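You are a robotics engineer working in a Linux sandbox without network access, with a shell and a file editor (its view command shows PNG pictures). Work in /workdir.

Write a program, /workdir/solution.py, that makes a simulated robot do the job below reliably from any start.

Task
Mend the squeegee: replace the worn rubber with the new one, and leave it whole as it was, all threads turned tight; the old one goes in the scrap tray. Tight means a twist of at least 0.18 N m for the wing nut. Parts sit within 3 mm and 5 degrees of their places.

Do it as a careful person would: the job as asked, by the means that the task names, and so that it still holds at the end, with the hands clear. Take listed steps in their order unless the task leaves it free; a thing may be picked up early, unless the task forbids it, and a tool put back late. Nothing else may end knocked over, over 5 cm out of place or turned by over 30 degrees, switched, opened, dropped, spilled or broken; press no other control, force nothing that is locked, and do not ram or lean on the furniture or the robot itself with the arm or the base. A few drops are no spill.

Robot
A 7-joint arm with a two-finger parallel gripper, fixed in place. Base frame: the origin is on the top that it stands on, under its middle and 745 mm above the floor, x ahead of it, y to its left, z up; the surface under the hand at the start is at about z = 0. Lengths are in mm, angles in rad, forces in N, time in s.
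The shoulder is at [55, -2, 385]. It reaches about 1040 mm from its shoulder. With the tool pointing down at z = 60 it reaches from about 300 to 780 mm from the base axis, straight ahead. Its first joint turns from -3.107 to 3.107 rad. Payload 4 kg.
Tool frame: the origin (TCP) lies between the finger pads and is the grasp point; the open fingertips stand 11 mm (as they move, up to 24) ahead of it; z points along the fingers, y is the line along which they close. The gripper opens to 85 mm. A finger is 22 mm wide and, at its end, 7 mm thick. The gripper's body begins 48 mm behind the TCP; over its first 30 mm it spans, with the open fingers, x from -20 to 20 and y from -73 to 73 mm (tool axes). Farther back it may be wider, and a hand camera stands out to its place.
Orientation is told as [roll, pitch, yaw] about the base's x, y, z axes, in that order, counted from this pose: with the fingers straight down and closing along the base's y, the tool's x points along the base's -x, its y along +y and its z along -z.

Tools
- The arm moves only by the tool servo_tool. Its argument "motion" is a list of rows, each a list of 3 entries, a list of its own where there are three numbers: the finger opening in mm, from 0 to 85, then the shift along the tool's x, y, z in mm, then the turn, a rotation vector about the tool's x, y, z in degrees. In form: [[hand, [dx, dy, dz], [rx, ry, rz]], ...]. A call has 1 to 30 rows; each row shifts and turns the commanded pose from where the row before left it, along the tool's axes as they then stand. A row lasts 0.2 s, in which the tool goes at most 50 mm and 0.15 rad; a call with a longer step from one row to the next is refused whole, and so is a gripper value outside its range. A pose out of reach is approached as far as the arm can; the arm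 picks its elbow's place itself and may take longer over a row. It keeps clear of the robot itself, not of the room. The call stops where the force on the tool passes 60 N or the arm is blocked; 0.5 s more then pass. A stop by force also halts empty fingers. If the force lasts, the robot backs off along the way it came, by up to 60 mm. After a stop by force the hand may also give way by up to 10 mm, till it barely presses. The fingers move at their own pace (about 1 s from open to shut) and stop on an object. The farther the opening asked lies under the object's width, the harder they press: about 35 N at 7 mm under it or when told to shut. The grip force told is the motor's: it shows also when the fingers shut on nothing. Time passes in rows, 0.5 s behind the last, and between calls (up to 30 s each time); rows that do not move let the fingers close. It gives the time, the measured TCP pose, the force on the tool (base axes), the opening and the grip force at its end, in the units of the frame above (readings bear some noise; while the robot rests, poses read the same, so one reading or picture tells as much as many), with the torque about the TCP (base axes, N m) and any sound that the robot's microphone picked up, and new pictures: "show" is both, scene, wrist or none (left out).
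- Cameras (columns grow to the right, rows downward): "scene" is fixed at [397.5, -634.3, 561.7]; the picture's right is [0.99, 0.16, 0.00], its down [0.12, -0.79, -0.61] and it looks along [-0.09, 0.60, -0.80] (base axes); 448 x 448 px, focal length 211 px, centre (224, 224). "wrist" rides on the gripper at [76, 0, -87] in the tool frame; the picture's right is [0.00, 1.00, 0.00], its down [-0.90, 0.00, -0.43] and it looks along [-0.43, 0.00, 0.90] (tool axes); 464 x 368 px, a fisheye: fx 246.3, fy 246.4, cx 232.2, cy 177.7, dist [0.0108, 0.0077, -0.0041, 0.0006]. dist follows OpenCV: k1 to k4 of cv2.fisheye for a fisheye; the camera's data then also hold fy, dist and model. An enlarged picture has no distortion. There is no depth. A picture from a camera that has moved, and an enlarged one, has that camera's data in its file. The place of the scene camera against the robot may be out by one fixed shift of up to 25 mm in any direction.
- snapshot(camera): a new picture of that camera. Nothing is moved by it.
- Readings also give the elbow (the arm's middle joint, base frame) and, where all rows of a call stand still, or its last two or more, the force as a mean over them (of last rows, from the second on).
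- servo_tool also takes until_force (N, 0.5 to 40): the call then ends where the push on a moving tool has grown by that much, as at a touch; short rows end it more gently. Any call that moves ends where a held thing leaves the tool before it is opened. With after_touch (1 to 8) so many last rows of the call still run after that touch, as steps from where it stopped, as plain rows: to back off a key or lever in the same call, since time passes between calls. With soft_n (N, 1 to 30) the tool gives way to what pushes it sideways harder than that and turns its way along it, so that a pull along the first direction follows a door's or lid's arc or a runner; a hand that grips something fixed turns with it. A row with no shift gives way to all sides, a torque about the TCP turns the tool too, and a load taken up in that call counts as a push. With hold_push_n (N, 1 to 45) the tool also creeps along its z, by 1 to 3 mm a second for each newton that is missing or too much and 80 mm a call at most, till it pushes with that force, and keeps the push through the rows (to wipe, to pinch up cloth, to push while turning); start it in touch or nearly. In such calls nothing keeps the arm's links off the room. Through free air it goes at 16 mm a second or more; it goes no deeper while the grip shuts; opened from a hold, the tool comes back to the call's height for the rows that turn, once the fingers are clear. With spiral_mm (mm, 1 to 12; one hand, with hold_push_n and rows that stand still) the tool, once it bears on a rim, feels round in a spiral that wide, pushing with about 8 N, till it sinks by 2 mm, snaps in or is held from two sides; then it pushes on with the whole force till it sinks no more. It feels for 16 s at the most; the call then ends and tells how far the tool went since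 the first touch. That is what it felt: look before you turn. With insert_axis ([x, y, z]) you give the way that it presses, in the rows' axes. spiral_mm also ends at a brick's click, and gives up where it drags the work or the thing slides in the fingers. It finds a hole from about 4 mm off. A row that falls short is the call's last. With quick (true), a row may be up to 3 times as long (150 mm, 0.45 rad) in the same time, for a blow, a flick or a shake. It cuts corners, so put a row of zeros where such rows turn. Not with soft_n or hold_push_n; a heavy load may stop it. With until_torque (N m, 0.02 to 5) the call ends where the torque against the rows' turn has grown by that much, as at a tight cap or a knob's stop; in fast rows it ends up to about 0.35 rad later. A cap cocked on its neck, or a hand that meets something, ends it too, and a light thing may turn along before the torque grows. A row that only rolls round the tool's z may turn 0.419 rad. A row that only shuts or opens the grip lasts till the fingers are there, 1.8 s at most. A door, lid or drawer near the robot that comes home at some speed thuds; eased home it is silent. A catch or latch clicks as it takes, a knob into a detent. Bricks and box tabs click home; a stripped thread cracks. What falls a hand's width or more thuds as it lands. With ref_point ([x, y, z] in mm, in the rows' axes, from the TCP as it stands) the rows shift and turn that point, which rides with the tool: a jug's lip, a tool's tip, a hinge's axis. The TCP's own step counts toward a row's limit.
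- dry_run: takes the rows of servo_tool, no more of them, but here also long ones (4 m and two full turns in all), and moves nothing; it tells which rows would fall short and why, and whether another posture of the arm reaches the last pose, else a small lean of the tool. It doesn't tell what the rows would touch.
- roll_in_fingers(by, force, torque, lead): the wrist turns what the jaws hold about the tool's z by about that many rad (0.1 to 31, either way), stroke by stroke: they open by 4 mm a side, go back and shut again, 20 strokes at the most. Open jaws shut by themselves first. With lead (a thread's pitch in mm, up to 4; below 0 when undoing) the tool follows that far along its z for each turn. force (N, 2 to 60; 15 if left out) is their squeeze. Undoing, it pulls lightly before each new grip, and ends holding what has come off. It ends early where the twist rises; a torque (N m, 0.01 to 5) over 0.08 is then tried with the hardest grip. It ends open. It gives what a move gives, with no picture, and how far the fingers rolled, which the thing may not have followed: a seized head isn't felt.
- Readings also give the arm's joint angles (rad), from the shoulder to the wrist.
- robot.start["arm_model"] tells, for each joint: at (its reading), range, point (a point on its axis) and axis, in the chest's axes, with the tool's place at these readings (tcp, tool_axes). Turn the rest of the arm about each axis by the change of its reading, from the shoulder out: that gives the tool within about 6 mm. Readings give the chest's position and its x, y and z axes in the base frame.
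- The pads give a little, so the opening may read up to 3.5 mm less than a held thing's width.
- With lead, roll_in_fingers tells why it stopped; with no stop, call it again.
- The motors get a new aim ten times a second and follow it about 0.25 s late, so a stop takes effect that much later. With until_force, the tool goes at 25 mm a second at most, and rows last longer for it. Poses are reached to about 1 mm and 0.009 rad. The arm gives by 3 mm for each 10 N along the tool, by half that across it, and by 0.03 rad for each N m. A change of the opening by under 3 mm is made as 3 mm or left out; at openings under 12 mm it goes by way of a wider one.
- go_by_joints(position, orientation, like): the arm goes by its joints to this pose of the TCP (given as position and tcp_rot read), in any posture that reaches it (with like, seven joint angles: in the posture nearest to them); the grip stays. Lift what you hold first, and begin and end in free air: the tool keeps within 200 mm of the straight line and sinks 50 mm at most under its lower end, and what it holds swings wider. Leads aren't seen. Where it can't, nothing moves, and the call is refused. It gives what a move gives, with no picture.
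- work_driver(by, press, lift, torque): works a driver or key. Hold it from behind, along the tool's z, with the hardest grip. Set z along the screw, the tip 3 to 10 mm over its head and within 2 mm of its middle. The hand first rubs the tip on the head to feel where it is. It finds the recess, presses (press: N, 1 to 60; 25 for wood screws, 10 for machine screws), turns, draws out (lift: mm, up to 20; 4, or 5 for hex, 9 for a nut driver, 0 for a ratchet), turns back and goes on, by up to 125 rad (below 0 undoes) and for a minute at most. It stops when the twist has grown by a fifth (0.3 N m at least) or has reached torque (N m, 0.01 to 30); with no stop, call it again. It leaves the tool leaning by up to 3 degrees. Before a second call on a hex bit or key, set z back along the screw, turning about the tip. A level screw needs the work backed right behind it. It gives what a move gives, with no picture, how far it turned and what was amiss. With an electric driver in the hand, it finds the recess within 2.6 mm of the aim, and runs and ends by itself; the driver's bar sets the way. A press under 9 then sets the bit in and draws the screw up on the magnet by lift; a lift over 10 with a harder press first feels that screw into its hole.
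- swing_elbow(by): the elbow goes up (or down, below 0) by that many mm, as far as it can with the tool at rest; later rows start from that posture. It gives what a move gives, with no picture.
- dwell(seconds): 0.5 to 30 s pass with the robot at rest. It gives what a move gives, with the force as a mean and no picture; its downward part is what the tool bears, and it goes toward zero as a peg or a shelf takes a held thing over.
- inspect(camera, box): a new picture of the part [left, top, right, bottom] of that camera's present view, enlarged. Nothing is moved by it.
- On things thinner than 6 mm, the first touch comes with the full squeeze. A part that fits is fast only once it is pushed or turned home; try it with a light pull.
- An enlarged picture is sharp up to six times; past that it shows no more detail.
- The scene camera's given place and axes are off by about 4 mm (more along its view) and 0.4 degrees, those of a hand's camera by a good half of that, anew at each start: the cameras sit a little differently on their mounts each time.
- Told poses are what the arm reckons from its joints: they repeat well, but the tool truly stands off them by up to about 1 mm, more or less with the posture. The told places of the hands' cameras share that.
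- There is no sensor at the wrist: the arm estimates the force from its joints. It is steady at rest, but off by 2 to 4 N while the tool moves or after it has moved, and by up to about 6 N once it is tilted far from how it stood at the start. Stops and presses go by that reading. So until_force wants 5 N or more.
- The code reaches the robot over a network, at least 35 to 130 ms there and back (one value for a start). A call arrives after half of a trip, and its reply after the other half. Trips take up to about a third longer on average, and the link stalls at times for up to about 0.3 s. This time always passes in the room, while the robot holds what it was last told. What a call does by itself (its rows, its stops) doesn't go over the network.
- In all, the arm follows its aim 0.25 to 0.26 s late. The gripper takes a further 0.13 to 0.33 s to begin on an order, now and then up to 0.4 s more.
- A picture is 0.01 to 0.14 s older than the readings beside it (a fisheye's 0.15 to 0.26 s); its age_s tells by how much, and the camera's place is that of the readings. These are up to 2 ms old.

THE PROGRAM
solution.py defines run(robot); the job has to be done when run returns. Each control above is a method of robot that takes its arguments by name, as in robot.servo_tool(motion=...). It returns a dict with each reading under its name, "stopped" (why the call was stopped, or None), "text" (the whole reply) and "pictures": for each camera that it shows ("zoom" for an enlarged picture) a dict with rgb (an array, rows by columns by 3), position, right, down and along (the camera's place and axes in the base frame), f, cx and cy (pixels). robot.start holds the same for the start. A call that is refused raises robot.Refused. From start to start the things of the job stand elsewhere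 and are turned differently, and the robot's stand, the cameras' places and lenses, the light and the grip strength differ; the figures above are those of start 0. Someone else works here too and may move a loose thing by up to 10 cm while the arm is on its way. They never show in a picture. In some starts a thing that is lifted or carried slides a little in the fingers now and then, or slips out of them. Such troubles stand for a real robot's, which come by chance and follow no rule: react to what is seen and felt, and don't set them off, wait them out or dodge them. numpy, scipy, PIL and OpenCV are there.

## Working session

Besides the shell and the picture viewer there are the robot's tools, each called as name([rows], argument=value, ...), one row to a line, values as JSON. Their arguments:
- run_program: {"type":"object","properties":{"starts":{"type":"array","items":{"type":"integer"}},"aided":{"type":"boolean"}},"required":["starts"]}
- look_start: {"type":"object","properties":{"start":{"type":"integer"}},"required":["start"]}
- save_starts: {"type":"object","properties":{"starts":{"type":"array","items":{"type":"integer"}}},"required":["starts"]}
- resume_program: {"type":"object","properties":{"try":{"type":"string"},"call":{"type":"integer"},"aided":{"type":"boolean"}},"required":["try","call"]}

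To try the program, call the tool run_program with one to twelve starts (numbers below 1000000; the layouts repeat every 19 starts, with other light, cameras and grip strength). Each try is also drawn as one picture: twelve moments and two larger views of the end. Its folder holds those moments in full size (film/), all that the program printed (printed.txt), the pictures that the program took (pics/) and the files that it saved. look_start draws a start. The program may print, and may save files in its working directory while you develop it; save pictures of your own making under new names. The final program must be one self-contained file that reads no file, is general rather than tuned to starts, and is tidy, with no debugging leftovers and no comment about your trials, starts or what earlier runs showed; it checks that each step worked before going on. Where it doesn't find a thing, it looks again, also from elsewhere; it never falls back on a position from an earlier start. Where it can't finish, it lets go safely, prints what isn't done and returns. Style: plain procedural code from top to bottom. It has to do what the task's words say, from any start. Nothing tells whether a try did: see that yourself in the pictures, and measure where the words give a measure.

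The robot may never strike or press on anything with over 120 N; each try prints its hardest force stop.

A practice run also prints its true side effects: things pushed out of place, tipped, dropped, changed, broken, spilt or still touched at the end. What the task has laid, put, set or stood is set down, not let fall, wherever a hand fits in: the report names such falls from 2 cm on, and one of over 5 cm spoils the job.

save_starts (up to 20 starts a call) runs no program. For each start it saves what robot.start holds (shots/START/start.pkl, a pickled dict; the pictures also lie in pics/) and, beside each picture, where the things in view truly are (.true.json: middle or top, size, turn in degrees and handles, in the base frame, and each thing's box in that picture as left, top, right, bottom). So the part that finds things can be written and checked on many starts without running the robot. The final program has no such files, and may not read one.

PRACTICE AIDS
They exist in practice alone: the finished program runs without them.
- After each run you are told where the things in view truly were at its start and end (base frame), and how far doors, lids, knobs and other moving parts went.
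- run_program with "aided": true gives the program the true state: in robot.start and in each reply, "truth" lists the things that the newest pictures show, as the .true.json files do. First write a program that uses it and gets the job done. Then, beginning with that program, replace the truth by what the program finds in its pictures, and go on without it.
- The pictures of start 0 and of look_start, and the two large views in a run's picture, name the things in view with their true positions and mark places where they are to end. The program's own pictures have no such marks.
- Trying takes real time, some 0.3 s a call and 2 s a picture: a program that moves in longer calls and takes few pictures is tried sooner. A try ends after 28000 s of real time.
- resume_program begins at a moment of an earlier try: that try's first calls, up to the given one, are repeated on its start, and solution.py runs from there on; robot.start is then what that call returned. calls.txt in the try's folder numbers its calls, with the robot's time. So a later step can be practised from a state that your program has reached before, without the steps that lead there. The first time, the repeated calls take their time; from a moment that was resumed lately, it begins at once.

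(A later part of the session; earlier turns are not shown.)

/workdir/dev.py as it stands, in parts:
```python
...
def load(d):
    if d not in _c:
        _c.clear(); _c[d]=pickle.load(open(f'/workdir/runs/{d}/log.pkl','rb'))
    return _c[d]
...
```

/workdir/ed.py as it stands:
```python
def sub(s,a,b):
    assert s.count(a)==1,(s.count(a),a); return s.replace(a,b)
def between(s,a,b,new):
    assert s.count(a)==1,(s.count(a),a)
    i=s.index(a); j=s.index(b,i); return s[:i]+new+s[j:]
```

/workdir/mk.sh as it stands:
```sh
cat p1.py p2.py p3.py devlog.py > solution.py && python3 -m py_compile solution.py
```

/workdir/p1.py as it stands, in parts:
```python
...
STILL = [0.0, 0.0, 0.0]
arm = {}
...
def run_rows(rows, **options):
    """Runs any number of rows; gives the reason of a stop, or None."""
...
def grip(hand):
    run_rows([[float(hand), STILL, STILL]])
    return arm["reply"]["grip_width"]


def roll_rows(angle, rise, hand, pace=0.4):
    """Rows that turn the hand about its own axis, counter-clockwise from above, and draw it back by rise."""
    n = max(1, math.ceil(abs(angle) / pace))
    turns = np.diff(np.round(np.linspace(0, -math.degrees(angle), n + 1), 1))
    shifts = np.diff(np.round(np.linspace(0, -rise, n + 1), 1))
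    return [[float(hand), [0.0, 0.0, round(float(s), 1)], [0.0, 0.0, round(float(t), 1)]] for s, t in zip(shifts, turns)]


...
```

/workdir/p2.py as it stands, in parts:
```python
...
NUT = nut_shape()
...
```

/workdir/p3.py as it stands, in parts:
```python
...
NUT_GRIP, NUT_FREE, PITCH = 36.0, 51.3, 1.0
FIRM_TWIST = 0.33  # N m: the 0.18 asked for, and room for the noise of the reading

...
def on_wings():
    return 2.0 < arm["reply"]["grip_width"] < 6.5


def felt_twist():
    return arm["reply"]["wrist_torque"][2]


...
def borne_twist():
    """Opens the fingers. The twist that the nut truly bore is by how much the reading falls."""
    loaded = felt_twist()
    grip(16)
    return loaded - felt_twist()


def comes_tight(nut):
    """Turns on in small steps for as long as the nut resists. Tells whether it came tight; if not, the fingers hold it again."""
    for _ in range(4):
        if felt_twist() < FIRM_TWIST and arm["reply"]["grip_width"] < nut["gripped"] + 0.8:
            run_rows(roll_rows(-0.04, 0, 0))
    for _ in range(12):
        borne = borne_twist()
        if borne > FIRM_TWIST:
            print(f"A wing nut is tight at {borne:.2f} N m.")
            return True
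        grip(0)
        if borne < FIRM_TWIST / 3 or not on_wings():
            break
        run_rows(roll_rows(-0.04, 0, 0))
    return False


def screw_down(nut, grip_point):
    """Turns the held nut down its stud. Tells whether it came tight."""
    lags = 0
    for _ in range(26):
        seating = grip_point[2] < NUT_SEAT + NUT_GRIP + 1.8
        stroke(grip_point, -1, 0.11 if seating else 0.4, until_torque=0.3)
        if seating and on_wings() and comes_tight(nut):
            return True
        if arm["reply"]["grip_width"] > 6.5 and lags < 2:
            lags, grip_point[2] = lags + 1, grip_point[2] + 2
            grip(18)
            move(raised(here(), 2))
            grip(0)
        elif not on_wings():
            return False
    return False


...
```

```bash
cd /workdir && cat > t39.py <<'EOF'
import pickle,glob,re,sys,numpy as np
from scipy.spatial.transform import Rotation
# every comes_tight episode: calls from the stroke before it to its end
E=[]
for d in sorted(glob.glob('/workdir/runs/0[123]*/notes.txt')):
    run=d.split('/')[3]
    if int(run[:3]) not in (15,16,17,21,37): continue
    txt=open(d).read().split('\n'); L=None; last=None
    for l in txt:
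        m=re.match(r'(\d+) \d+ +stroke ',l)
        if m: last=int(m[1])
        m=re.match(r'(\d+) \d+ +comes_tight .*= (True|False)',l)
        if m:
            L=L or pickle.load(open(f'/workdir/runs/{run}/log.pkl','rb'))
            rows=[]
            for k in range(last-1,int(m[1])+1):
                n,kw,r=L[k]; mo=kw['motion']
                rows.append(dict(hand=mo[-1][0],cmd=sum(x[2][2] for x in mo),yaw=r['tcp_rot'][2],Tz=r['wrist_torque'][2],T=r['wrist_torque'],F=r['contact_force'],w=r['grip_width'],p=r['position'],stop=r['stopped'],gf=r['grasp_force']))
            E.append((run,last,m[2]=='True',rows))
pickle.dump(E,open('/workdir/tmp/tight.pkl','wb')); print(len(E),sum(e[2] for e in E))
def show(e):
    y0=e[3][1]['yaw']
    print(e[0][1:3]+e[0][-3:],e[1],'STOP' if e[3][1]['stop'] else 'full',' '.join('%s%.2f/%.1f/%d'%('o' if r['hand']>5 else ('t' if r['cmd'] else 'g'),r['Tz'],r['w'],round(np.degrees((y0-r['yaw']+np.pi)%(2*np.pi)-np.pi))) for r in e[3][1:]))
for e in E:
    if e[2] and e[0][:3] in ('037','016'): show(e)
EOF
python3 t39.py
```

```text
389 163
16401 538 STOP t-0.11/3.6/0 t0.13/3.6/2 t0.09/3.6/4 t-0.01/3.6/6 t0.11/3.6/9 t0.26/3.6/11 t0.12/3.6/13 t0.05/3.6/15 t0.16/3.6/18 t0.25/3.6/20 t0.10/3.6/22 t0.17/3.6/25 t0.34/4.0/27 o-0.16/16.0/28
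16401 676 STOP t-0.03/3.6/0 t0.36/3.6/1 t0.62/4.0/3 o0.06/16.0/4
16401 758 STOP t-0.09/3.6/0 t0.32/3.6/1 t0.31/3.6/3 t0.36/4.0/6 t0.20/4.0/8 t0.26/4.0/10 t0.27/4.0/12 t0.46/4.0/15 t0.23/4.0/17 t0.50/4.0/19 o0.08/16.0/20
16402 501 STOP t-0.20/3.6/0 t0.23/3.6/1 t0.11/4.0/3 t0.22/4.0/6 t0.23/4.0/8 t0.26/4.0/10 t0.40/4.0/13 t0.38/4.4/15 t0.24/4.8/17 o-0.24/16.0/18
16402 582 STOP t0.43/6.1/0 o-0.09/16.0/1
16402 644 STOP t-0.13/3.6/0 t0.35/4.0/2 t0.47/4.0/3 o0.13/16.0/5
16403 479 STOP t-0.25/3.6/0 t0.18/3.6/1 t0.24/3.6/3 t0.20/3.6/6 t0.25/3.6/8 t0.26/3.9/10 t0.18/3.9/12 t0.29/3.9/15 t0.30/3.9/17 t0.41/3.9/19 t0.47/3.9/22 o0.01/16.1/23
16403 551 STOP t-0.11/3.6/0 t0.30/3.6/1 t0.26/3.6/4 t0.31/3.9/6 t0.25/3.9/8 t0.36/3.9/10 t0.40/3.9/12 t0.36/3.9/15 t0.33/3.9/17 t0.59/3.9/19 o0.00/16.1/20
16403 622 STOP t-0.13/3.6/0 t0.10/3.6/2 t0.22/3.6/4 t0.32/3.9/6 t0.44/3.9/8 t0.30/3.9/11 t0.39/3.9/13 t0.28/3.9/15 t0.46/3.9/18 t0.54/3.9/19 o-0.02/16.1/21
16404 480 STOP t0.02/3.7/0 t0.19/3.7/2 t0.28/3.7/4 t0.26/3.7/6 t0.44/4.1/8 t0.48/4.1/11 o0.08/15.9/11
16404 547 STOP t-0.11/3.7/0 t0.30/3.7/2 t0.33/4.1/4 t0.30/4.1/6 t0.50/4.1/8 o0.01/15.9/9
16404 613 STOP t-0.05/3.7/0 t0.46/3.7/1 t0.65/4.1/4 o0.11/15.9/5
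16408 492 STOP t-0.22/3.6/0 t0.22/4.0/1 t0.42/4.0/3 t0.54/4.0/6 o-0.01/16.0/6
16408 596 STOP t-0.11/3.6/0 t0.12/3.6/2 t0.23/3.6/4 t0.29/4.0/6 t0.16/4.0/9 t0.39/4.0/11 t0.46/4.0/13 t0.48/4.0/15 o0.01/16.0/16
16408 665 STOP t-0.09/3.6/0 t0.33/3.6/1 t0.39/4.0/3 t0.37/4.0/6 t0.37/4.0/8 t0.47/4.0/10 o-0.01/16.0/11
16410 498 STOP t-0.06/3.5/0 t0.35/3.5/1 t0.46/3.9/3 t0.54/3.9/6 o0.06/16.0/7
16410 564 STOP t-0.10/3.5/0 t0.22/3.5/1 t0.30/3.9/4 t0.46/3.9/6 t0.51/3.9/8 o0.02/16.0/9
16410 645 STOP t0.13/3.5/0 t0.64/3.9/2 o0.03/16.0/3
16412 485 STOP t-0.31/3.5/0 t0.32/3.5/1 t0.36/3.8/3 t0.38/3.8/6 t0.38/3.8/8 t0.40/3.8/10 t0.49/3.8/12 o0.04/16.1/13
16412 553 STOP t-0.08/3.5/0 t0.29/3.5/1 t0.32/3.8/3 t0.48/3.8/5 o0.00/16.1/6
16412 618 STOP t-0.23/3.5/0 t0.22/3.5/1 t0.26/3.8/3 t0.35/3.8/6 t0.32/3.8/8 t0.37/3.8/10 t0.56/3.8/13 o-0.01/16.1/13
16413 475 STOP t-0.05/3.6/0 t0.35/3.6/1 t0.35/3.6/4 t0.31/4.0/6 t0.47/4.0/8 o0.05/16.0/9
16413 541 STOP t-0.01/3.6/0 t0.31/3.6/2 t0.45/4.0/3 t0.62/4.0/6 o0.08/16.0/7
16413 645 STOP t-0.10/3.6/0 t0.29/3.6/1 t0.22/3.6/4 t0.25/3.6/6 t0.37/3.6/8 t0.31/4.0/10 t0.37/4.0/13 t0.32/4.0/15 t0.47/4.0/17 o-0.01/16.0/18
16416 663 STOP t0.03/3.5/0 t0.43/4.0/2 t0.45/4.0/3 t0.55/4.0/6 o0.07/16.0/7
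16416 740 STOP t0.14/3.5/0 t0.36/4.0/2 t0.62/4.5/3 o0.01/16.0/4
16416 805 STOP t0.33/3.5/0 t0.85/4.0/1 o0.20/16.0/2
16420 510 STOP t-0.11/3.5/0 t0.14/3.5/2 t0.09/3.5/4 t0.05/3.5/6 t0.14/3.5/8 t0.10/3.8/11 t0.08/3.8/13 t0.29/3.8/15 t0.32/3.8/18 t0.36/3.8/20 t0.41/3.8/22 t0.47/3.8/24 o0.04/16.0/25
16420 584 STOP t-0.11/3.5/0 t0.38/3.8/1 t0.42/3.8/4 t0.45/3.8/6 t0.50/3.8/8 o0.09/16.0/9
16420 651 STOP t-0.17/3.5/0 t0.17/3.8/1 t0.37/4.5/3 o-0.10/16.0/4
16422 480 STOP t-0.35/3.5/0 t0.09/3.8/1 t0.38/3.8/4 t0.46/3.8/6 t0.53/3.8/8 o0.15/16.0/9
16422 548 STOP t-0.16/3.5/0 t0.24/3.8/1 t0.44/3.8/3 t0.49/3.8/6 o0.03/16.0/6
16422 644 STOP t-0.07/3.5/0 t0.28/3.5/2 t0.48/3.8/4 o-0.04/16.0/4
16423 485 STOP t-0.22/3.4/0 t0.20/3.4/1 t0.21/4.2/4 t0.24/3.4/6 t0.21/4.2/8 t0.35/4.2/10 t0.35/4.2/12 t0.26/4.2/15 t0.33/4.2/17 t0.28/4.2/20 t0.42/4.2/22 t0.40/4.2/24 t0.52/4.6/26 o-0.10/16.0/27
16423 559 STOP t-0.12/3.4/0 t0.28/4.2/1 t0.41/4.2/3 t0.49/4.2/6 o0.00/16.0/7
16423 624 STOP t-0.23/3.4/0 t0.26/4.2/1 t0.28/4.2/3 t0.47/4.2/6 o-0.06/16.0/7
37950 493 STOP t-0.22/3.7/0 t0.15/3.7/2 t0.10/3.7/4 t0.23/3.7/6 t0.37/4.1/8 o0.07/16.0/9 g0.23/3.7/9 t0.22/4.1/11 o-0.09/16.0/11 g0.15/3.7/11 t0.25/4.1/13 o-0.14/16.0/14
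37950 578 full t0.11/4.1/0 t0.16/4.1/2 t0.13/4.1/4 t0.19/3.7/7 t0.39/4.1/9 o-0.09/16.0/9
37950 656 STOP t-0.01/3.7/0 t0.49/3.7/1 o0.13/16.0/2
37951 498 STOP t0.04/3.6/0 t0.28/3.6/1 t0.36/3.6/4 o0.19/16.0/4 g0.22/3.6/4 t0.37/3.6/6 o0.13/16.0/7 g0.29/3.6/6 t0.50/3.6/8 o0.20/16.0/9 g0.37/3.6/9 t0.49/3.6/10 o0.18/16.0/11 g0.27/3.6/11 t0.44/3.6/13 o0.15/16.0/13 g0.31/3.6/13 t0.43/4.0/15 o0.11/16.0/16 g0.18/3.6/15 t0.57/4.0/17 o0.14/16.0/18
37951 599 STOP t0.03/3.6/0 t0.37/3.6/2 o0.08/16.0/2 g0.08/3.6/2 t0.34/3.6/4 o0.08/16.0/5 g0.24/3.6/4 t0.39/4.0/6 o0.03/16.0/7
37951 680 STOP t-0.06/3.6/0 t0.39/3.6/1 o0.12/16.0/2 g0.09/3.6/2 t0.42/3.6/3 o0.09/16.0/4 g0.12/3.6/4 t0.24/3.6/6 o0.04/16.0/6 g0.26/3.6/6 t0.43/4.0/8 o0.05/16.0/9
37952 520 STOP t-0.03/3.5/0 t0.13/3.5/2 t0.18/3.5/4 t0.21/3.5/6 t0.16/3.5/8 o-0.05/16.0/9 g0.06/3.5/9 t0.10/4.0/11 o-0.13/16.0/11 g-0.01/3.5/11 t0.20/4.0/13 o-0.02/16.0/14 g0.38/3.5/13 t0.23/4.0/15 o-0.02/16.0/16 g0.13/3.5/16 t0.28/4.0/18 o0.02/16.0/18 g0.33/4.0/18 t0.38/4.0/20 o0.20/16.0/21 g0.37/4.0/20 t0.45/4.0/22 o0.07/16.0/23
37952 616 STOP t-0.04/3.5/0 t0.39/4.0/1 o0.05/16.0/2
37952 691 STOP t-0.12/3.5/0 t0.23/4.0/1 t0.46/4.0/4 o0.04/16.0/4
37953 494 STOP t-0.15/3.5/0 t0.19/4.1/1 t0.33/4.1/4 o0.03/15.9/4 g0.26/3.5/4 t0.42/4.1/6 o0.02/15.9/7
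37953 573 STOP t-0.15/3.5/0 t0.28/4.1/1 t0.32/4.1/4 t0.30/4.1/6 t0.19/4.1/9 o-0.17/15.9/9
37953 648 STOP t-0.17/3.5/0 t0.30/4.1/1 t0.40/4.1/4 o0.09/15.9/4 g0.14/3.5/4 t0.45/4.1/6 o0.00/15.9/7
37954 534 STOP t-0.06/3.6/0 t0.12/3.6/1 t0.22/3.6/4 t0.32/4.0/6 t0.36/4.0/8 o0.03/16.0/9 g0.12/3.6/9 t0.28/4.0/11 o0.02/16.0/11 g0.20/3.6/11 t0.28/4.0/13 o-0.08/16.0/13
37954 619 STOP t-0.17/3.6/0 t0.29/4.0/1 t0.32/4.0/4 t0.22/4.0/6 t0.40/4.0/8 o0.03/16.0/9
37954 723 STOP t-0.19/3.6/0 t0.24/4.0/1 t0.26/4.0/4 t0.32/4.0/6 t0.27/4.0/8 o-0.09/16.0/9
37955 497 STOP t-0.10/3.6/0 t0.01/3.6/2 t0.21/3.6/4 t0.08/3.6/6 t0.16/3.6/9 o-0.12/16.0/9 g0.00/3.6/9 t0.17/3.9/11 o-0.10/16.0/12 g0.02/3.6/11 t0.01/3.6/13 o-0.26/16.0/14 g-0.27/3.6/14 t0.09/3.9/15 o-0.06/16.0/16 g0.01/3.6/15 t0.04/3.9/18 o-0.08/16.0/18 g0.00/3.6/18 t0.19/3.9/20 o-0.16/16.0/21
37955 590 STOP t-0.22/3.6/0 t0.05/3.9/2 t0.18/3.9/4 t0.16/3.9/6 t0.32/3.9/8 o-0.12/16.0/9
37955 668 STOP t-0.18/3.6/0 t0.17/3.9/1 t0.23/3.9/4 t0.37/3.9/6 o-0.19/16.0/7
37956 493 STOP t0.24/3.6/0 t0.58/3.9/1 o0.11/16.1/2
37956 568 STOP t-0.06/3.6/0 t0.39/3.9/1 o0.07/16.1/2 g0.25/3.6/1 t0.46/3.9/3 o0.07/16.1/4
37956 646 STOP t-0.09/3.6/0 t0.26/3.9/2 t0.28/3.9/4 t0.42/3.9/6 o0.03/16.1/7
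37957 496 STOP t-0.01/3.6/0 t0.59/4.0/1 o0.24/16.0/2
37957 572 STOP t-0.19/3.6/0 t0.36/4.0/1 o0.01/16.0/2
37957 642 STOP t0.15/3.6/0 t0.52/4.0/1 o0.16/16.0/2
37958 490 STOP t-0.01/3.5/0 t0.12/3.5/1 t0.33/4.0/3 o0.04/16.0/4 g0.18/3.5/4 t0.17/4.0/6 o-0.09/16.0/6 g0.03/3.5/6 t0.43/4.0/8 o0.04/16.0/8
37958 609 STOP t-0.12/3.5/0 t0.24/4.0/2 t0.32/4.0/4 t0.22/4.0/6 t0.33/4.0/8 o0.04/16.0/9 g0.26/4.0/8 t0.40/4.0/11 o0.04/16.0/11
37958 690 STOP t-0.22/3.5/0 t0.26/4.0/1 t0.24/4.0/3 t0.37/4.5/6 o-0.02/16.0/6
37959 535 STOP t-0.09/3.6/0 t0.25/3.6/2 t0.21/3.9/4 t0.28/3.9/6 t0.27/3.9/9 o0.00/16.0/9 g0.03/3.6/9 t0.25/3.9/11 o0.00/16.0/11 g0.03/3.6/11 t0.28/3.9/13 o-0.03/16.0/14 g0.12/3.6/13 t0.26/3.9/15 o-0.08/16.0/16
37959 622 STOP t-0.04/3.6/0 t0.33/3.9/2 o0.06/16.0/2 g0.20/3.6/2 t0.35/3.9/4 o0.07/16.0/5 g0.22/3.6/4 t0.38/3.9/6 o-0.04/16.0/7
37959 703 STOP t-0.16/3.6/0 t0.37/3.9/1 o-0.02/16.0/2
```

```bash
cd /workdir && cat > t40.py <<'EOF'
import pickle,numpy as np
E=pickle.load(open('/workdir/tmp/tight.pkl','rb'))
def show(e):
    y0=e[3][1]['yaw']
    print(e[0][1:3]+e[0][-3:],e[1],'STOP' if e[3][1]['stop'] else 'full',' '.join('%s%.2f/%.1f/%d'%('o' if r['hand']>5 else ('t' if r['cmd'] else 'g'),r['Tz'],r['w'],round(np.degrees((y0-r['yaw']+np.pi)%(2*np.pi)-np.pi))) for r in e[3][1:]))
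N=[e for e in E if not e[2]]
print(len(N),'stopped',sum(bool(e[3][1]['stop']) for e in N))
first=np.array([e[3][1]['Tz'] for e in N if not e[3][1]['stop']]); print('after full stroke',first.mean(),first.std(),np.sort(first)[-6:])
steps=np.array([r['Tz'] for e in N for r in e[3][2:] if r['cmd']]); print('steps',steps.mean(),steps.std(),np.sort(steps)[-6:])
B=[]
for e in N:
    for a,b in zip(e[3],e[3][1:]):
        if b['hand']>5: B.append((a['Tz']-b['Tz'],np.linalg.norm(np.subtract(a['p'],b['p'])),np.linalg.norm(np.subtract(a['F'],b['F'])),a['w']-e[3][0]['w'],e))
b=np.array([x[:4] for x in B]); print('borne',len(b),b[:,0].mean(),b[:,0].std(),np.sort(b[:,0])[-8:].round(2)); print('width up',np.mean(b[:,3]>0.25))
for lo,hi in ((0,.25),(.25,.5),(.5,1),(1,5)):
    m=(b[:,1]>=lo)&(b[:,1]<hi)
    if m.any(): print('moved',lo,hi,m.sum(),b[m,0].mean().round(3),b[m,0].std().round(3))
for x in sorted(B,key=lambda x:-x[0])[:8]: show(x[4])
print('stopped, not tight')
for e in N:
    if e[3][1]['stop']: show(e)
print('tight after full stroke')
for e in E:
    if e[2] and not e[3][1]['stop']: show(e)
EOF
python3 t40.py
```

```text
226 stopped 43
after full stroke 0.005300546448087431 0.11149648895315817 [0.18 0.19 0.25 0.26 0.29 0.29]
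steps 0.035412667946257206 0.12543158718636738 [0.49 0.49 0.51 0.51 0.56 0.64]
borne 239 0.036234309623430966 0.06426966197565383 [0.21 0.23 0.25 0.29 0.3  0.31 0.31 0.32]
width up 0.016736401673640166
moved 0 0.25 132 0.028 0.049
moved 0.25 0.5 10 0.069 0.089
moved 0.5 1 31 0.054 0.1
moved 1 5 66 0.041 0.061
15395 479 STOP t-0.10/3.5/0 t0.39/3.5/1 t0.47/3.5/4 o0.15/16.0/4 g0.30/3.5/4
15381 477 STOP t-0.04/3.7/0 t0.05/3.7/2 t0.17/3.7/4 t0.05/3.7/6 t0.17/3.7/9 t0.26/3.7/11 t0.27/3.7/13 t0.28/3.7/15 t0.30/3.9/18 t0.31/3.9/20 t0.33/3.9/22 t0.40/3.9/24 t0.27/3.9/26 o-0.04/16.1/27 g0.12/3.7/26
15390 607 STOP t-0.01/3.6/0 t0.33/4.1/2 t0.49/4.1/4 o0.18/16.0/4 g0.26/3.6/4
16402 571 STOP t-0.35/3.6/0 t0.19/4.0/1 t0.32/4.0/3 t0.36/4.0/6 t0.34/4.0/8 t0.40/4.4/10 t0.35/4.8/12 o0.05/16.0/14 g0.27/4.0/13
15396 634 STOP t0.03/3.7/0 t0.37/3.7/1 t0.42/3.7/4 t0.51/4.1/6 o0.22/16.0/7 g0.34/3.7/6
16416 734 STOP t0.23/3.5/0 t0.56/3.5/2 o0.31/16.0/2 g0.42/3.5/2
15395 633 STOP t-0.10/3.5/0 t0.44/3.5/1 t0.44/3.8/3 t0.51/3.8/6 o0.28/16.0/6 g0.52/3.5/6
16416 494 STOP t0.32/3.5/0 t0.40/3.5/2 t0.64/3.5/4 o0.43/16.0/4 g0.48/3.5/4
stopped, not tight
15381 477 STOP t-0.04/3.7/0 t0.05/3.7/2 t0.17/3.7/4 t0.05/3.7/6 t0.17/3.7/9 t0.26/3.7/11 t0.27/3.7/13 t0.28/3.7/15 t0.30/3.9/18 t0.31/3.9/20 t0.33/3.9/22 t0.40/3.9/24 t0.27/3.9/26 o-0.04/16.1/27 g0.12/3.7/26
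15387 542 STOP t0.04/3.7/0 t0.10/3.7/2 t0.08/3.7/5 t-0.03/3.7/7 t0.17/3.7/9 t0.11/3.7/12 t0.11/3.7/14 t0.00/3.7/16 t0.04/3.7/19 t0.03/3.7/21 t0.05/3.7/23 t0.07/3.7/25 t0.11/3.7/28 o0.08/16.1/28 g0.08/3.7/28
15387 621 STOP t-0.05/3.7/0 t0.07/3.7/2 t0.04/3.7/4 t0.20/3.7/7 t0.18/3.7/9 t0.05/3.7/11 t-0.01/3.7/14 t-0.02/3.7/16 t0.01/3.7/18 t-0.01/3.7/20 t-0.13/3.7/23 t-0.03/3.7/25 t-0.01/3.7/27 o-0.05/16.1/27 g-0.05/3.7/27
15390 607 STOP t-0.01/3.6/0 t0.33/4.1/2 t0.49/4.1/4 o0.18/16.0/4 g0.26/3.6/4
15392 539 STOP t0.02/3.6/0 t0.09/3.6/2 t0.18/3.6/5 t0.06/3.6/7 t0.14/3.6/9 t0.12/3.6/12 t0.09/3.6/14 t0.06/3.6/16 t0.07/3.6/18 t0.07/3.6/20 t0.13/3.6/23 t0.21/3.6/25 t0.04/3.6/27 o0.01/16.0/27 g0.03/3.6/27
15395 479 STOP t-0.10/3.5/0 t0.39/3.5/1 t0.47/3.5/4 o0.15/16.0/4 g0.30/3.5/4
15395 618 STOP t-0.09/3.5/0 t-0.01/3.5/2 t0.03/3.5/5 t0.02/3.5/7 t-0.04/3.5/9 t-0.04/3.5/12 t0.11/3.5/14 t0.30/3.5/16 t0.01/3.5/18 t0.07/3.5/21 t0.05/3.5/23 t0.18/3.5/26 t0.15/3.5/28 o0.23/16.0/28 g0.24/3.5/28
15395 633 STOP t-0.10/3.5/0 t0.44/3.5/1 t0.44/3.8/3 t0.51/3.8/6 o0.28/16.0/6 g0.52/3.5/6
15396 616 STOP t0.20/3.7/0 t0.27/3.7/2 t0.28/3.7/4 t0.26/3.7/6 t0.29/3.7/9 t0.27/3.7/11 t0.14/3.7/13 t0.09/3.7/16 t0.12/3.7/18 t0.09/3.7/20 t0.16/3.7/22 t0.11/3.7/25 t0.09/3.7/27 o0.04/16.0/27 g0.04/3.7/27
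15396 634 STOP t0.03/3.7/0 t0.37/3.7/1 t0.42/3.7/4 t0.51/4.1/6 o0.22/16.0/7 g0.34/3.7/6
16401 502 STOP t-0.08/3.6/0 t0.09/3.6/2 t0.07/3.6/5 t-0.02/3.6/7 t0.09/3.6/9 t-0.08/3.6/12 t-0.03/3.6/14 t0.02/3.6/16 t0.05/3.6/18 t-0.04/3.6/21 t-0.02/3.6/23 t0.04/3.6/25 t0.00/3.6/28 o-0.02/16.0/28 g-0.04/3.6/28
16401 523 STOP t0.08/3.6/0 t0.00/3.6/2 t0.14/3.6/4 t-0.06/3.6/7 t-0.21/3.6/9 t-0.01/3.6/11 t-0.07/3.6/14 t-0.03/3.6/16 t0.00/3.6/18 t-0.02/3.6/20 t0.05/3.6/23 t0.05/3.6/25 t-0.13/3.6/27 o-0.16/16.0/27 g-0.19/3.6/27
16401 661 STOP t-0.14/3.6/0 t0.06/3.6/2 t0.05/3.6/4 t0.09/3.6/7 t0.01/3.6/9 t0.16/3.6/12 t-0.07/3.6/14 t0.06/3.6/16 t-0.09/3.6/18 t-0.13/3.6/20 t-0.04/3.6/23 t-0.05/3.6/25 t0.02/3.6/28 o0.01/16.0/28 g0.00/3.6/28
16401 737 STOP t-0.02/3.6/0 t-0.10/3.6/2 t-0.17/3.6/5 t0.10/3.6/7 t-0.08/3.6/9 t-0.10/3.6/12 t-0.05/3.6/14 t0.07/3.6/17 t-0.01/3.6/19 t-0.03/3.6/21 t0.12/3.6/23 t-0.06/3.6/25 t-0.03/3.6/28 o-0.07/16.0/28 g-0.06/3.6/28
16402 571 STOP t-0.35/3.6/0 t0.19/4.0/1 t0.32/4.0/3 t0.36/4.0/6 t0.34/4.0/8 t0.40/4.4/10 t0.35/4.8/12 o0.05/16.0/14 g0.27/4.0/13
16410 483 STOP t0.41/3.5/0 t0.38/3.5/2 t0.30/3.5/5 t0.34/3.5/7 t0.27/3.5/9 t0.25/3.5/12 t0.19/3.5/14 t0.19/3.5/16 t0.12/3.5/18 t0.18/3.5/21 t0.13/3.5/23 t0.14/3.5/25 t0.22/3.5/27 o0.12/16.0/28 g0.11/3.5/28
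16410 630 STOP t0.15/3.5/0 t0.22/3.5/2 t0.18/3.5/4 t0.18/3.5/7 t0.13/3.5/9 t0.09/3.5/11 t0.08/3.5/14 t0.11/3.5/16 t0.20/3.5/18 t0.21/3.5/21 t0.25/3.5/22 t0.19/3.5/25 t0.20/3.5/27 o0.17/16.0/27 g0.18/3.5/27
16416 494 STOP t0.32/3.5/0 t0.40/3.5/2 t0.64/3.5/4 o0.43/16.0/4 g0.48/3.5/4
16416 501 STOP t0.10/0.0/0 t0.08/0.0/2 t0.03/0.0/5 t0.09/0.0/7 t0.03/0.0/9 t0.06/0.0/11 t0.24/0.0/14 t0.32/0.0/16 t0.16/0.0/18 t0.13/0.0/20 t0.32/0.0/23 t0.33/0.0/25 t0.23/0.0/28 o0.12/15.5/28 g0.31/0.0/28
16416 652 STOP t0.22/3.5/0 t0.29/3.5/2 t0.28/3.5/5 t0.24/3.5/7 t0.27/3.5/9 t0.49/3.5/12 o0.48/16.0/12 g0.47/3.5/12
16416 724 STOP t0.26/3.5/0 t0.47/3.5/2 o0.46/16.0/2 g0.44/3.5/2
16416 734 STOP t0.23/3.5/0 t0.56/3.5/2 o0.31/16.0/2 g0.42/3.5/2
16420 478 STOP t0.08/3.5/0 t0.03/3.5/2 t0.03/3.5/4 t-0.02/3.5/7 t0.04/3.5/9 t0.02/3.5/11 t-0.01/3.5/14 t0.00/3.5/16 t0.03/3.5/18 t-0.11/3.5/20 t0.00/3.5/23 t-0.10/3.5/25 t-0.06/3.5/28 o-0.07/16.0/28 g-0.07/3.5/28
16420 495 STOP t-0.01/3.5/0 t-0.03/3.5/2 t0.03/3.5/4 t0.06/3.5/7 t-0.04/3.5/9 t-0.05/3.5/11 t-0.01/3.5/13 t-0.03/3.5/16 t-0.07/3.5/18 t-0.05/3.5/20 t-0.15/3.5/23 t-0.13/3.5/25 t-0.05/3.5/27 o-0.08/16.0/28 g-0.08/3.5/28
16422 612 STOP t0.18/3.5/0 t0.08/3.5/2 t-0.06/3.5/4 t-0.07/3.5/6 t-0.16/3.5/9 t-0.15/3.5/11 t-0.06/3.5/13 t0.05/3.5/16 t-0.17/3.5/18 t-0.05/3.5/20 t-0.08/3.5/22 t-0.05/3.5/25 t-0.14/3.5/27 o-0.17/16.0/27 g-0.17/3.5/27
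16422 627 STOP t-0.02/3.5/0 t0.02/3.5/2 t0.01/3.5/5 t-0.15/3.5/7 t0.12/3.5/9 t0.22/3.5/11 t0.04/3.5/14 t-0.11/3.5/16 t0.06/3.5/18 t0.08/3.5/20 t0.06/3.5/23 t-0.14/3.5/25 t0.03/3.5/27 o0.01/16.0/27 g0.01/3.5/27
17570 777 STOP t0.06/3.6/0 t0.04/3.6/2 t0.08/3.6/5 t0.03/3.6/7 t0.01/3.6/9 o0.00/16.0/9 g-0.01/3.6/9
17571 1005 STOP t-0.09/3.7/0 t0.04/3.7/2 t0.00/3.7/4 t0.10/3.7/7 t0.00/3.7/9 o0.00/15.9/9 g0.00/3.7/9
17573 1036 STOP t0.17/3.5/0 t0.20/3.5/2 t0.11/3.5/4 t0.02/3.5/7 t0.11/3.5/9 o0.09/16.0/9 g0.08/3.5/9
17577 1061 STOP t0.00/3.5/0 t-0.20/3.5/2 t-0.10/3.5/4 t-0.05/3.5/7 t-0.01/3.5/9 o-0.04/16.1/9 g-0.05/3.5/9
17577 1077 STOP t-0.16/3.5/0 t-0.13/3.5/2 t0.00/3.5/4 t-0.22/3.5/7 t-0.18/3.5/9 o-0.19/16.1/9 g-0.20/3.5/9
17577 1147 STOP t0.02/3.5/0 t0.00/3.5/2 t-0.11/3.5/4 t-0.22/3.5/7 t-0.10/3.5/9 o-0.17/16.1/9 g-0.18/3.5/9
17583 578 STOP t0.02/3.5/0 t-0.01/3.5/2 t-0.04/3.5/4 t0.07/3.5/7 t0.08/3.5/9 o0.05/16.0/9 g0.02/3.5/9
21574 769 STOP t0.03/3.6/0 t0.04/3.6/2 t0.02/3.6/5 t0.02/3.6/7 t0.08/3.6/9 o0.06/16.0/9 g0.05/3.6/9
21576 819 STOP t0.23/3.6/0 t0.15/3.6/2 t0.15/3.6/5 t0.22/3.6/7 t0.21/3.6/9 o0.18/16.0/9 g0.18/3.6/9
21576 908 STOP t-0.03/3.6/0 t0.03/3.6/2 t0.00/3.6/4 t-0.04/3.6/7 t0.03/3.6/9 o-0.04/16.0/9 g-0.05/3.6/9
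21576 1005 STOP t0.05/3.6/0 t0.01/3.6/2 t-0.01/3.6/4 t0.06/3.6/6 t-0.09/3.6/9 o-0.10/16.0/9 g-0.11/3.6/9
21580 778 STOP t0.08/3.6/0 t0.09/3.6/2 t0.05/3.6/5 t0.09/3.6/7 t0.09/3.6/9 o0.07/16.0/9 g0.07/3.6/9
21584 804 STOP t0.07/3.5/0 t0.10/3.5/2 t0.01/3.5/4 t-0.07/3.5/7 t0.04/3.5/9 o0.02/16.0/9 g0.03/3.5/9
37951 583 STOP t0.15/3.6/0 t0.14/3.6/2 t0.14/3.6/4 t0.12/3.6/7 t0.08/3.6/9 o0.08/16.0/9 g0.05/3.6/9
37954 499 STOP t0.11/3.6/0 t0.12/3.6/2 t0.03/3.6/4 t-0.06/3.6/6 t-0.08/3.6/9 o-0.10/16.0/9 g-0.10/3.6/9
37954 527 STOP t-0.07/3.6/0 t-0.04/3.6/2 t-0.03/3.6/4 t-0.14/3.6/7 t-0.10/3.6/9 o-0.11/16.0/9 g-0.11/3.6/9
37957 480 STOP t0.01/3.6/0 t0.09/3.6/2 t0.06/3.6/4 t0.04/3.6/7 t0.05/3.6/9 o0.07/16.0/9 g0.06/3.6/9
tight after full stroke
37950 578 full t0.11/4.1/0 t0.16/4.1/2 t0.13/4.1/4 t0.19/3.7/7 t0.39/4.1/9 o-0.09/16.0/9
```

```bash
cd /workdir && python3 - <<'EOF'
from ed import *
s=open('p3.py').read()
s=between(s,'def comes_tight(nut):','def screw_down(','''def comes_tight(nut):
    """Turns on in small steps for as long as the nut resists. Tells whether it came tight; if not, the fingers hold it again.

    A push from the side can pass for a twist, so only readings after a fresh grip count, and two in a row must be firm."""
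    for _ in range(4):
        if felt_twist() < FIRM_TWIST and arm["reply"]["grip_width"] < nut["gripped"] + 0.8:
            run_rows(roll_rows(-0.04, 0, 0))
    twists = []
    while True:
        twists.append(borne_twist())
        if len(twists) > 2 and min(twists[-2:]) > FIRM_TWIST:
            print(f"A wing nut is tight at {np.mean(twists[-2:]):.2f} N m.")
            return True
        grip(0)
        if twists[-1] < FIRM_TWIST / 3 or not on_wings() or len(twists) > 16:
            return False
        run_rows(roll_rows(-0.04, 0, 0))


''')
s=sub(s,'FIRM_TWIST = 0.33 ','FIRM_TWIST = 0.3 ')
open('p3.py','w').write(s)
EOF
cat > trial.py <<'EOF'
def run(robot):
    arm.update(robot=robot, reply=robot.start, hand=0.0, load=None)
    arm['shoulder'] = np.array([55., -2, 385]); arm['hand_length'] = 300.0
    nut = dict(NUT, gripped=3.6)
    print('first check', comes_tight(nut))
    print('tight', screw_down(nut, np.array([386.1, 213.9, 82.1])))
    arm['reply'] = robot.servo_tool(motion=[[16.0, STILL, STILL]], show='wrist')
    print([(x['centre'][2], x['yaw']) for x in arm['reply'].get('truth', []) if x['name'] == 'wing nut' and x['centre'][2] > 40])
EOF
sh mk.sh; grep -n "FIRM_TWIST" p3.py
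```

```text
558:FIRM_TWIST = 0.3  # N m: the 0.18 asked for, and room for the noise of the reading
755:        if felt_twist() < FIRM_TWIST and arm["reply"]["grip_width"] < nut["gripped"] + 0.8:
760:        if len(twists) > 2 and min(twists[-2:]) > FIRM_TWIST:
764:        if twists[-1] < FIRM_TWIST / 3 or not on_wings() or len(twists) > 16:
```

resume_program(try="038_start960", call=498, aided=true)

```text
start 960: the program ran to its end; ended at 1035 s after 32 calls; force stops 0; side effects: none; picture: runs/040_start960/film.png
truly, at the start (base frame, mm): new rubber middle [152.0, 268.0, 16.0], turned 163.0 degrees; clamp bar middle [460.0, 215.0, 39.0], turned 0.0 degrees; wing nut middle [385.0, 215.0, 54.0], turned 0.0 degrees; wing nut middle [460.0, 215.0, 54.0], turned 0.0 degrees; wing nut middle [535.0, 215.0, 54.0], turned 0.0 degrees; worn rubber middle [460.0, 204.0, 29.0], turned 0.0 degrees; scrap top [780.0, 215.0, 4.0], turned 0.0 degrees; squeegee handle middle [460.0, 250.0, 34.0], turned 0.0 degrees
truly, at the end (base frame, mm): new rubber middle [460.0, 204.0, 28.0], turned 0.0 degrees; clamp bar middle [460.0, 215.0, 39.0], turned 0.0 degrees; wing nut middle [385.0, 215.0, 54.0], turned 140.0 degrees; wing nut middle [560.0, 110.0, 9.0], turned 90.0 degrees; worn rubber middle [780.0, 218.0, 9.0], turned 0.0 degrees; scrap top [780.0, 215.0, 4.0], turned 0.0 degrees; squeegee handle middle [460.0, 250.0, 34.0], turned 0.0 degrees; wooden rest middle [132.0, 319.0, 8.0], turned -20.0 degrees; leaflet middle [562.0, 505.0, 133.0], turned 4.0 degrees; scrap tray middle [780.0, 215.0, 13.0], turned 0.0 degrees
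first check False
A wing nut is tight at 0.42 N m.
tight True
[(54.0, 140.0)]
```

```bash
cd /workdir && cut -c1-190 runs/040_start960/notes.txt
```

```text
1 984  borne_twist = 0.36
4 988  borne_twist = 0.11
7 991  borne_twist = 0.02
8 992 comes_tight a wing nut = False p [386.0, 213.8, 81.8] F [-0.9, 1.2, -0.3] Tz 0.12 w 3.6 j [0.7, 0.8, 0.2, 2.1, -0.4, 0.4, -1.2]
11 1004  stroke [386.1, 213.9, 81.61] = None p [385.7, 215.1, 81.7] F [-2.5, 4.3, 0.5] Tz 0.17 w 3.6 j [0.7, 0.8, 0.2, 2.1, -0.4, 0.4, -1.2]
16 1009   borne_twist = -0.1
17 1010  comes_tight a wing nut = False p [386.3, 213.8, 81.5] F [0.0, -0.1, -0.9] Tz 0.14 w 3.6 j [0.7, 0.8, 0.2, 2.1, -0.5, 0.4, -1.3]
20 1016      STOP row 25: the torque grew by the amount asked () p [385.5, 214.7, 81.3] F [-1.2, 2.1, 0.6] Tz -0.04 w 3.6 j [0.6, 0.8, 0.1, 2.1, -0.2, 0.3, -0.9]
20 1022  stroke [386.1, 213.9, 81.21] = stopped in row 25: the torque grew by the amount asked; the commanded pose is now the measured one p [385.5, 214.7, 81.3] F [-1.2, 2.1, 0.6] Tz -0.04 
22 1024   borne_twist = 0.13
25 1028   borne_twist = 0.26
28 1031   borne_twist = 0.42
31 1034   borne_twist = 0.41
31 1034  comes_tight a wing nut = True p [385.7, 214.7, 81.0] F [2.3, -0.2, -2.1] Tz -0.03 w 16.0 j [0.7, 0.8, 0.1, 2.1, -0.3, 0.3, -1.0]
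31 1034 screw_down a wing nut = True p [385.7, 214.7, 81.0] F [2.3, -0.2, -2.1] Tz -0.03 w 16.0 j [0.7, 0.8, 0.1, 2.1, -0.3, 0.3, -1.0]
```

```bash
cd /workdir && mv trial.py old/trial_tight.py && cat p1.py p2.py p3.py > solution.py && python3 -m py_compile solution.py && cp solution.py old/final_v41.py && cp p3.py old/p3_v41.py; awk 'length>136{print FNR": "length}' solution.py; diff old/final_v38.py solution.py
```

```text
1160c1160
< FIRM_TWIST = 0.33  # N m: the 0.18 asked for, and room for the noise of the reading
---
> FIRM_TWIST = 0.3  # N m: the 0.18 asked for, and room for the noise of the reading
1353c1353,1355
<     """Turns on in small steps for as long as the nut resists. Tells whether it came tight; if not, the fingers hold it again."""
---
>     """Turns on in small steps for as long as the nut resists. Tells whether it came tight; if not, the fingers hold it again.
> 
>     A push from the side can pass for a twist, so only readings after a fresh grip count, and two in a row must be firm."""
1357,1360c1359,1363
<     for _ in range(12):
<         borne = borne_twist()
<         if borne > FIRM_TWIST:
<             print(f"A wing nut is tight at {borne:.2f} N m.")
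---
>     twists = []
>     while True:
>         twists.append(borne_twist())
>         if len(twists) > 2 and min(twists[-2:]) > FIRM_TWIST:
>             print(f"A wing nut is tight at {np.mean(twists[-2:]):.2f} N m.")
1363,1364c1366,1367
<         if borne < FIRM_TWIST / 3 or not on_wings():
<             break
---
>         if twists[-1] < FIRM_TWIST / 3 or not on_wings() or len(twists) > 16:
>             return False
1366d1368
<     return False
```

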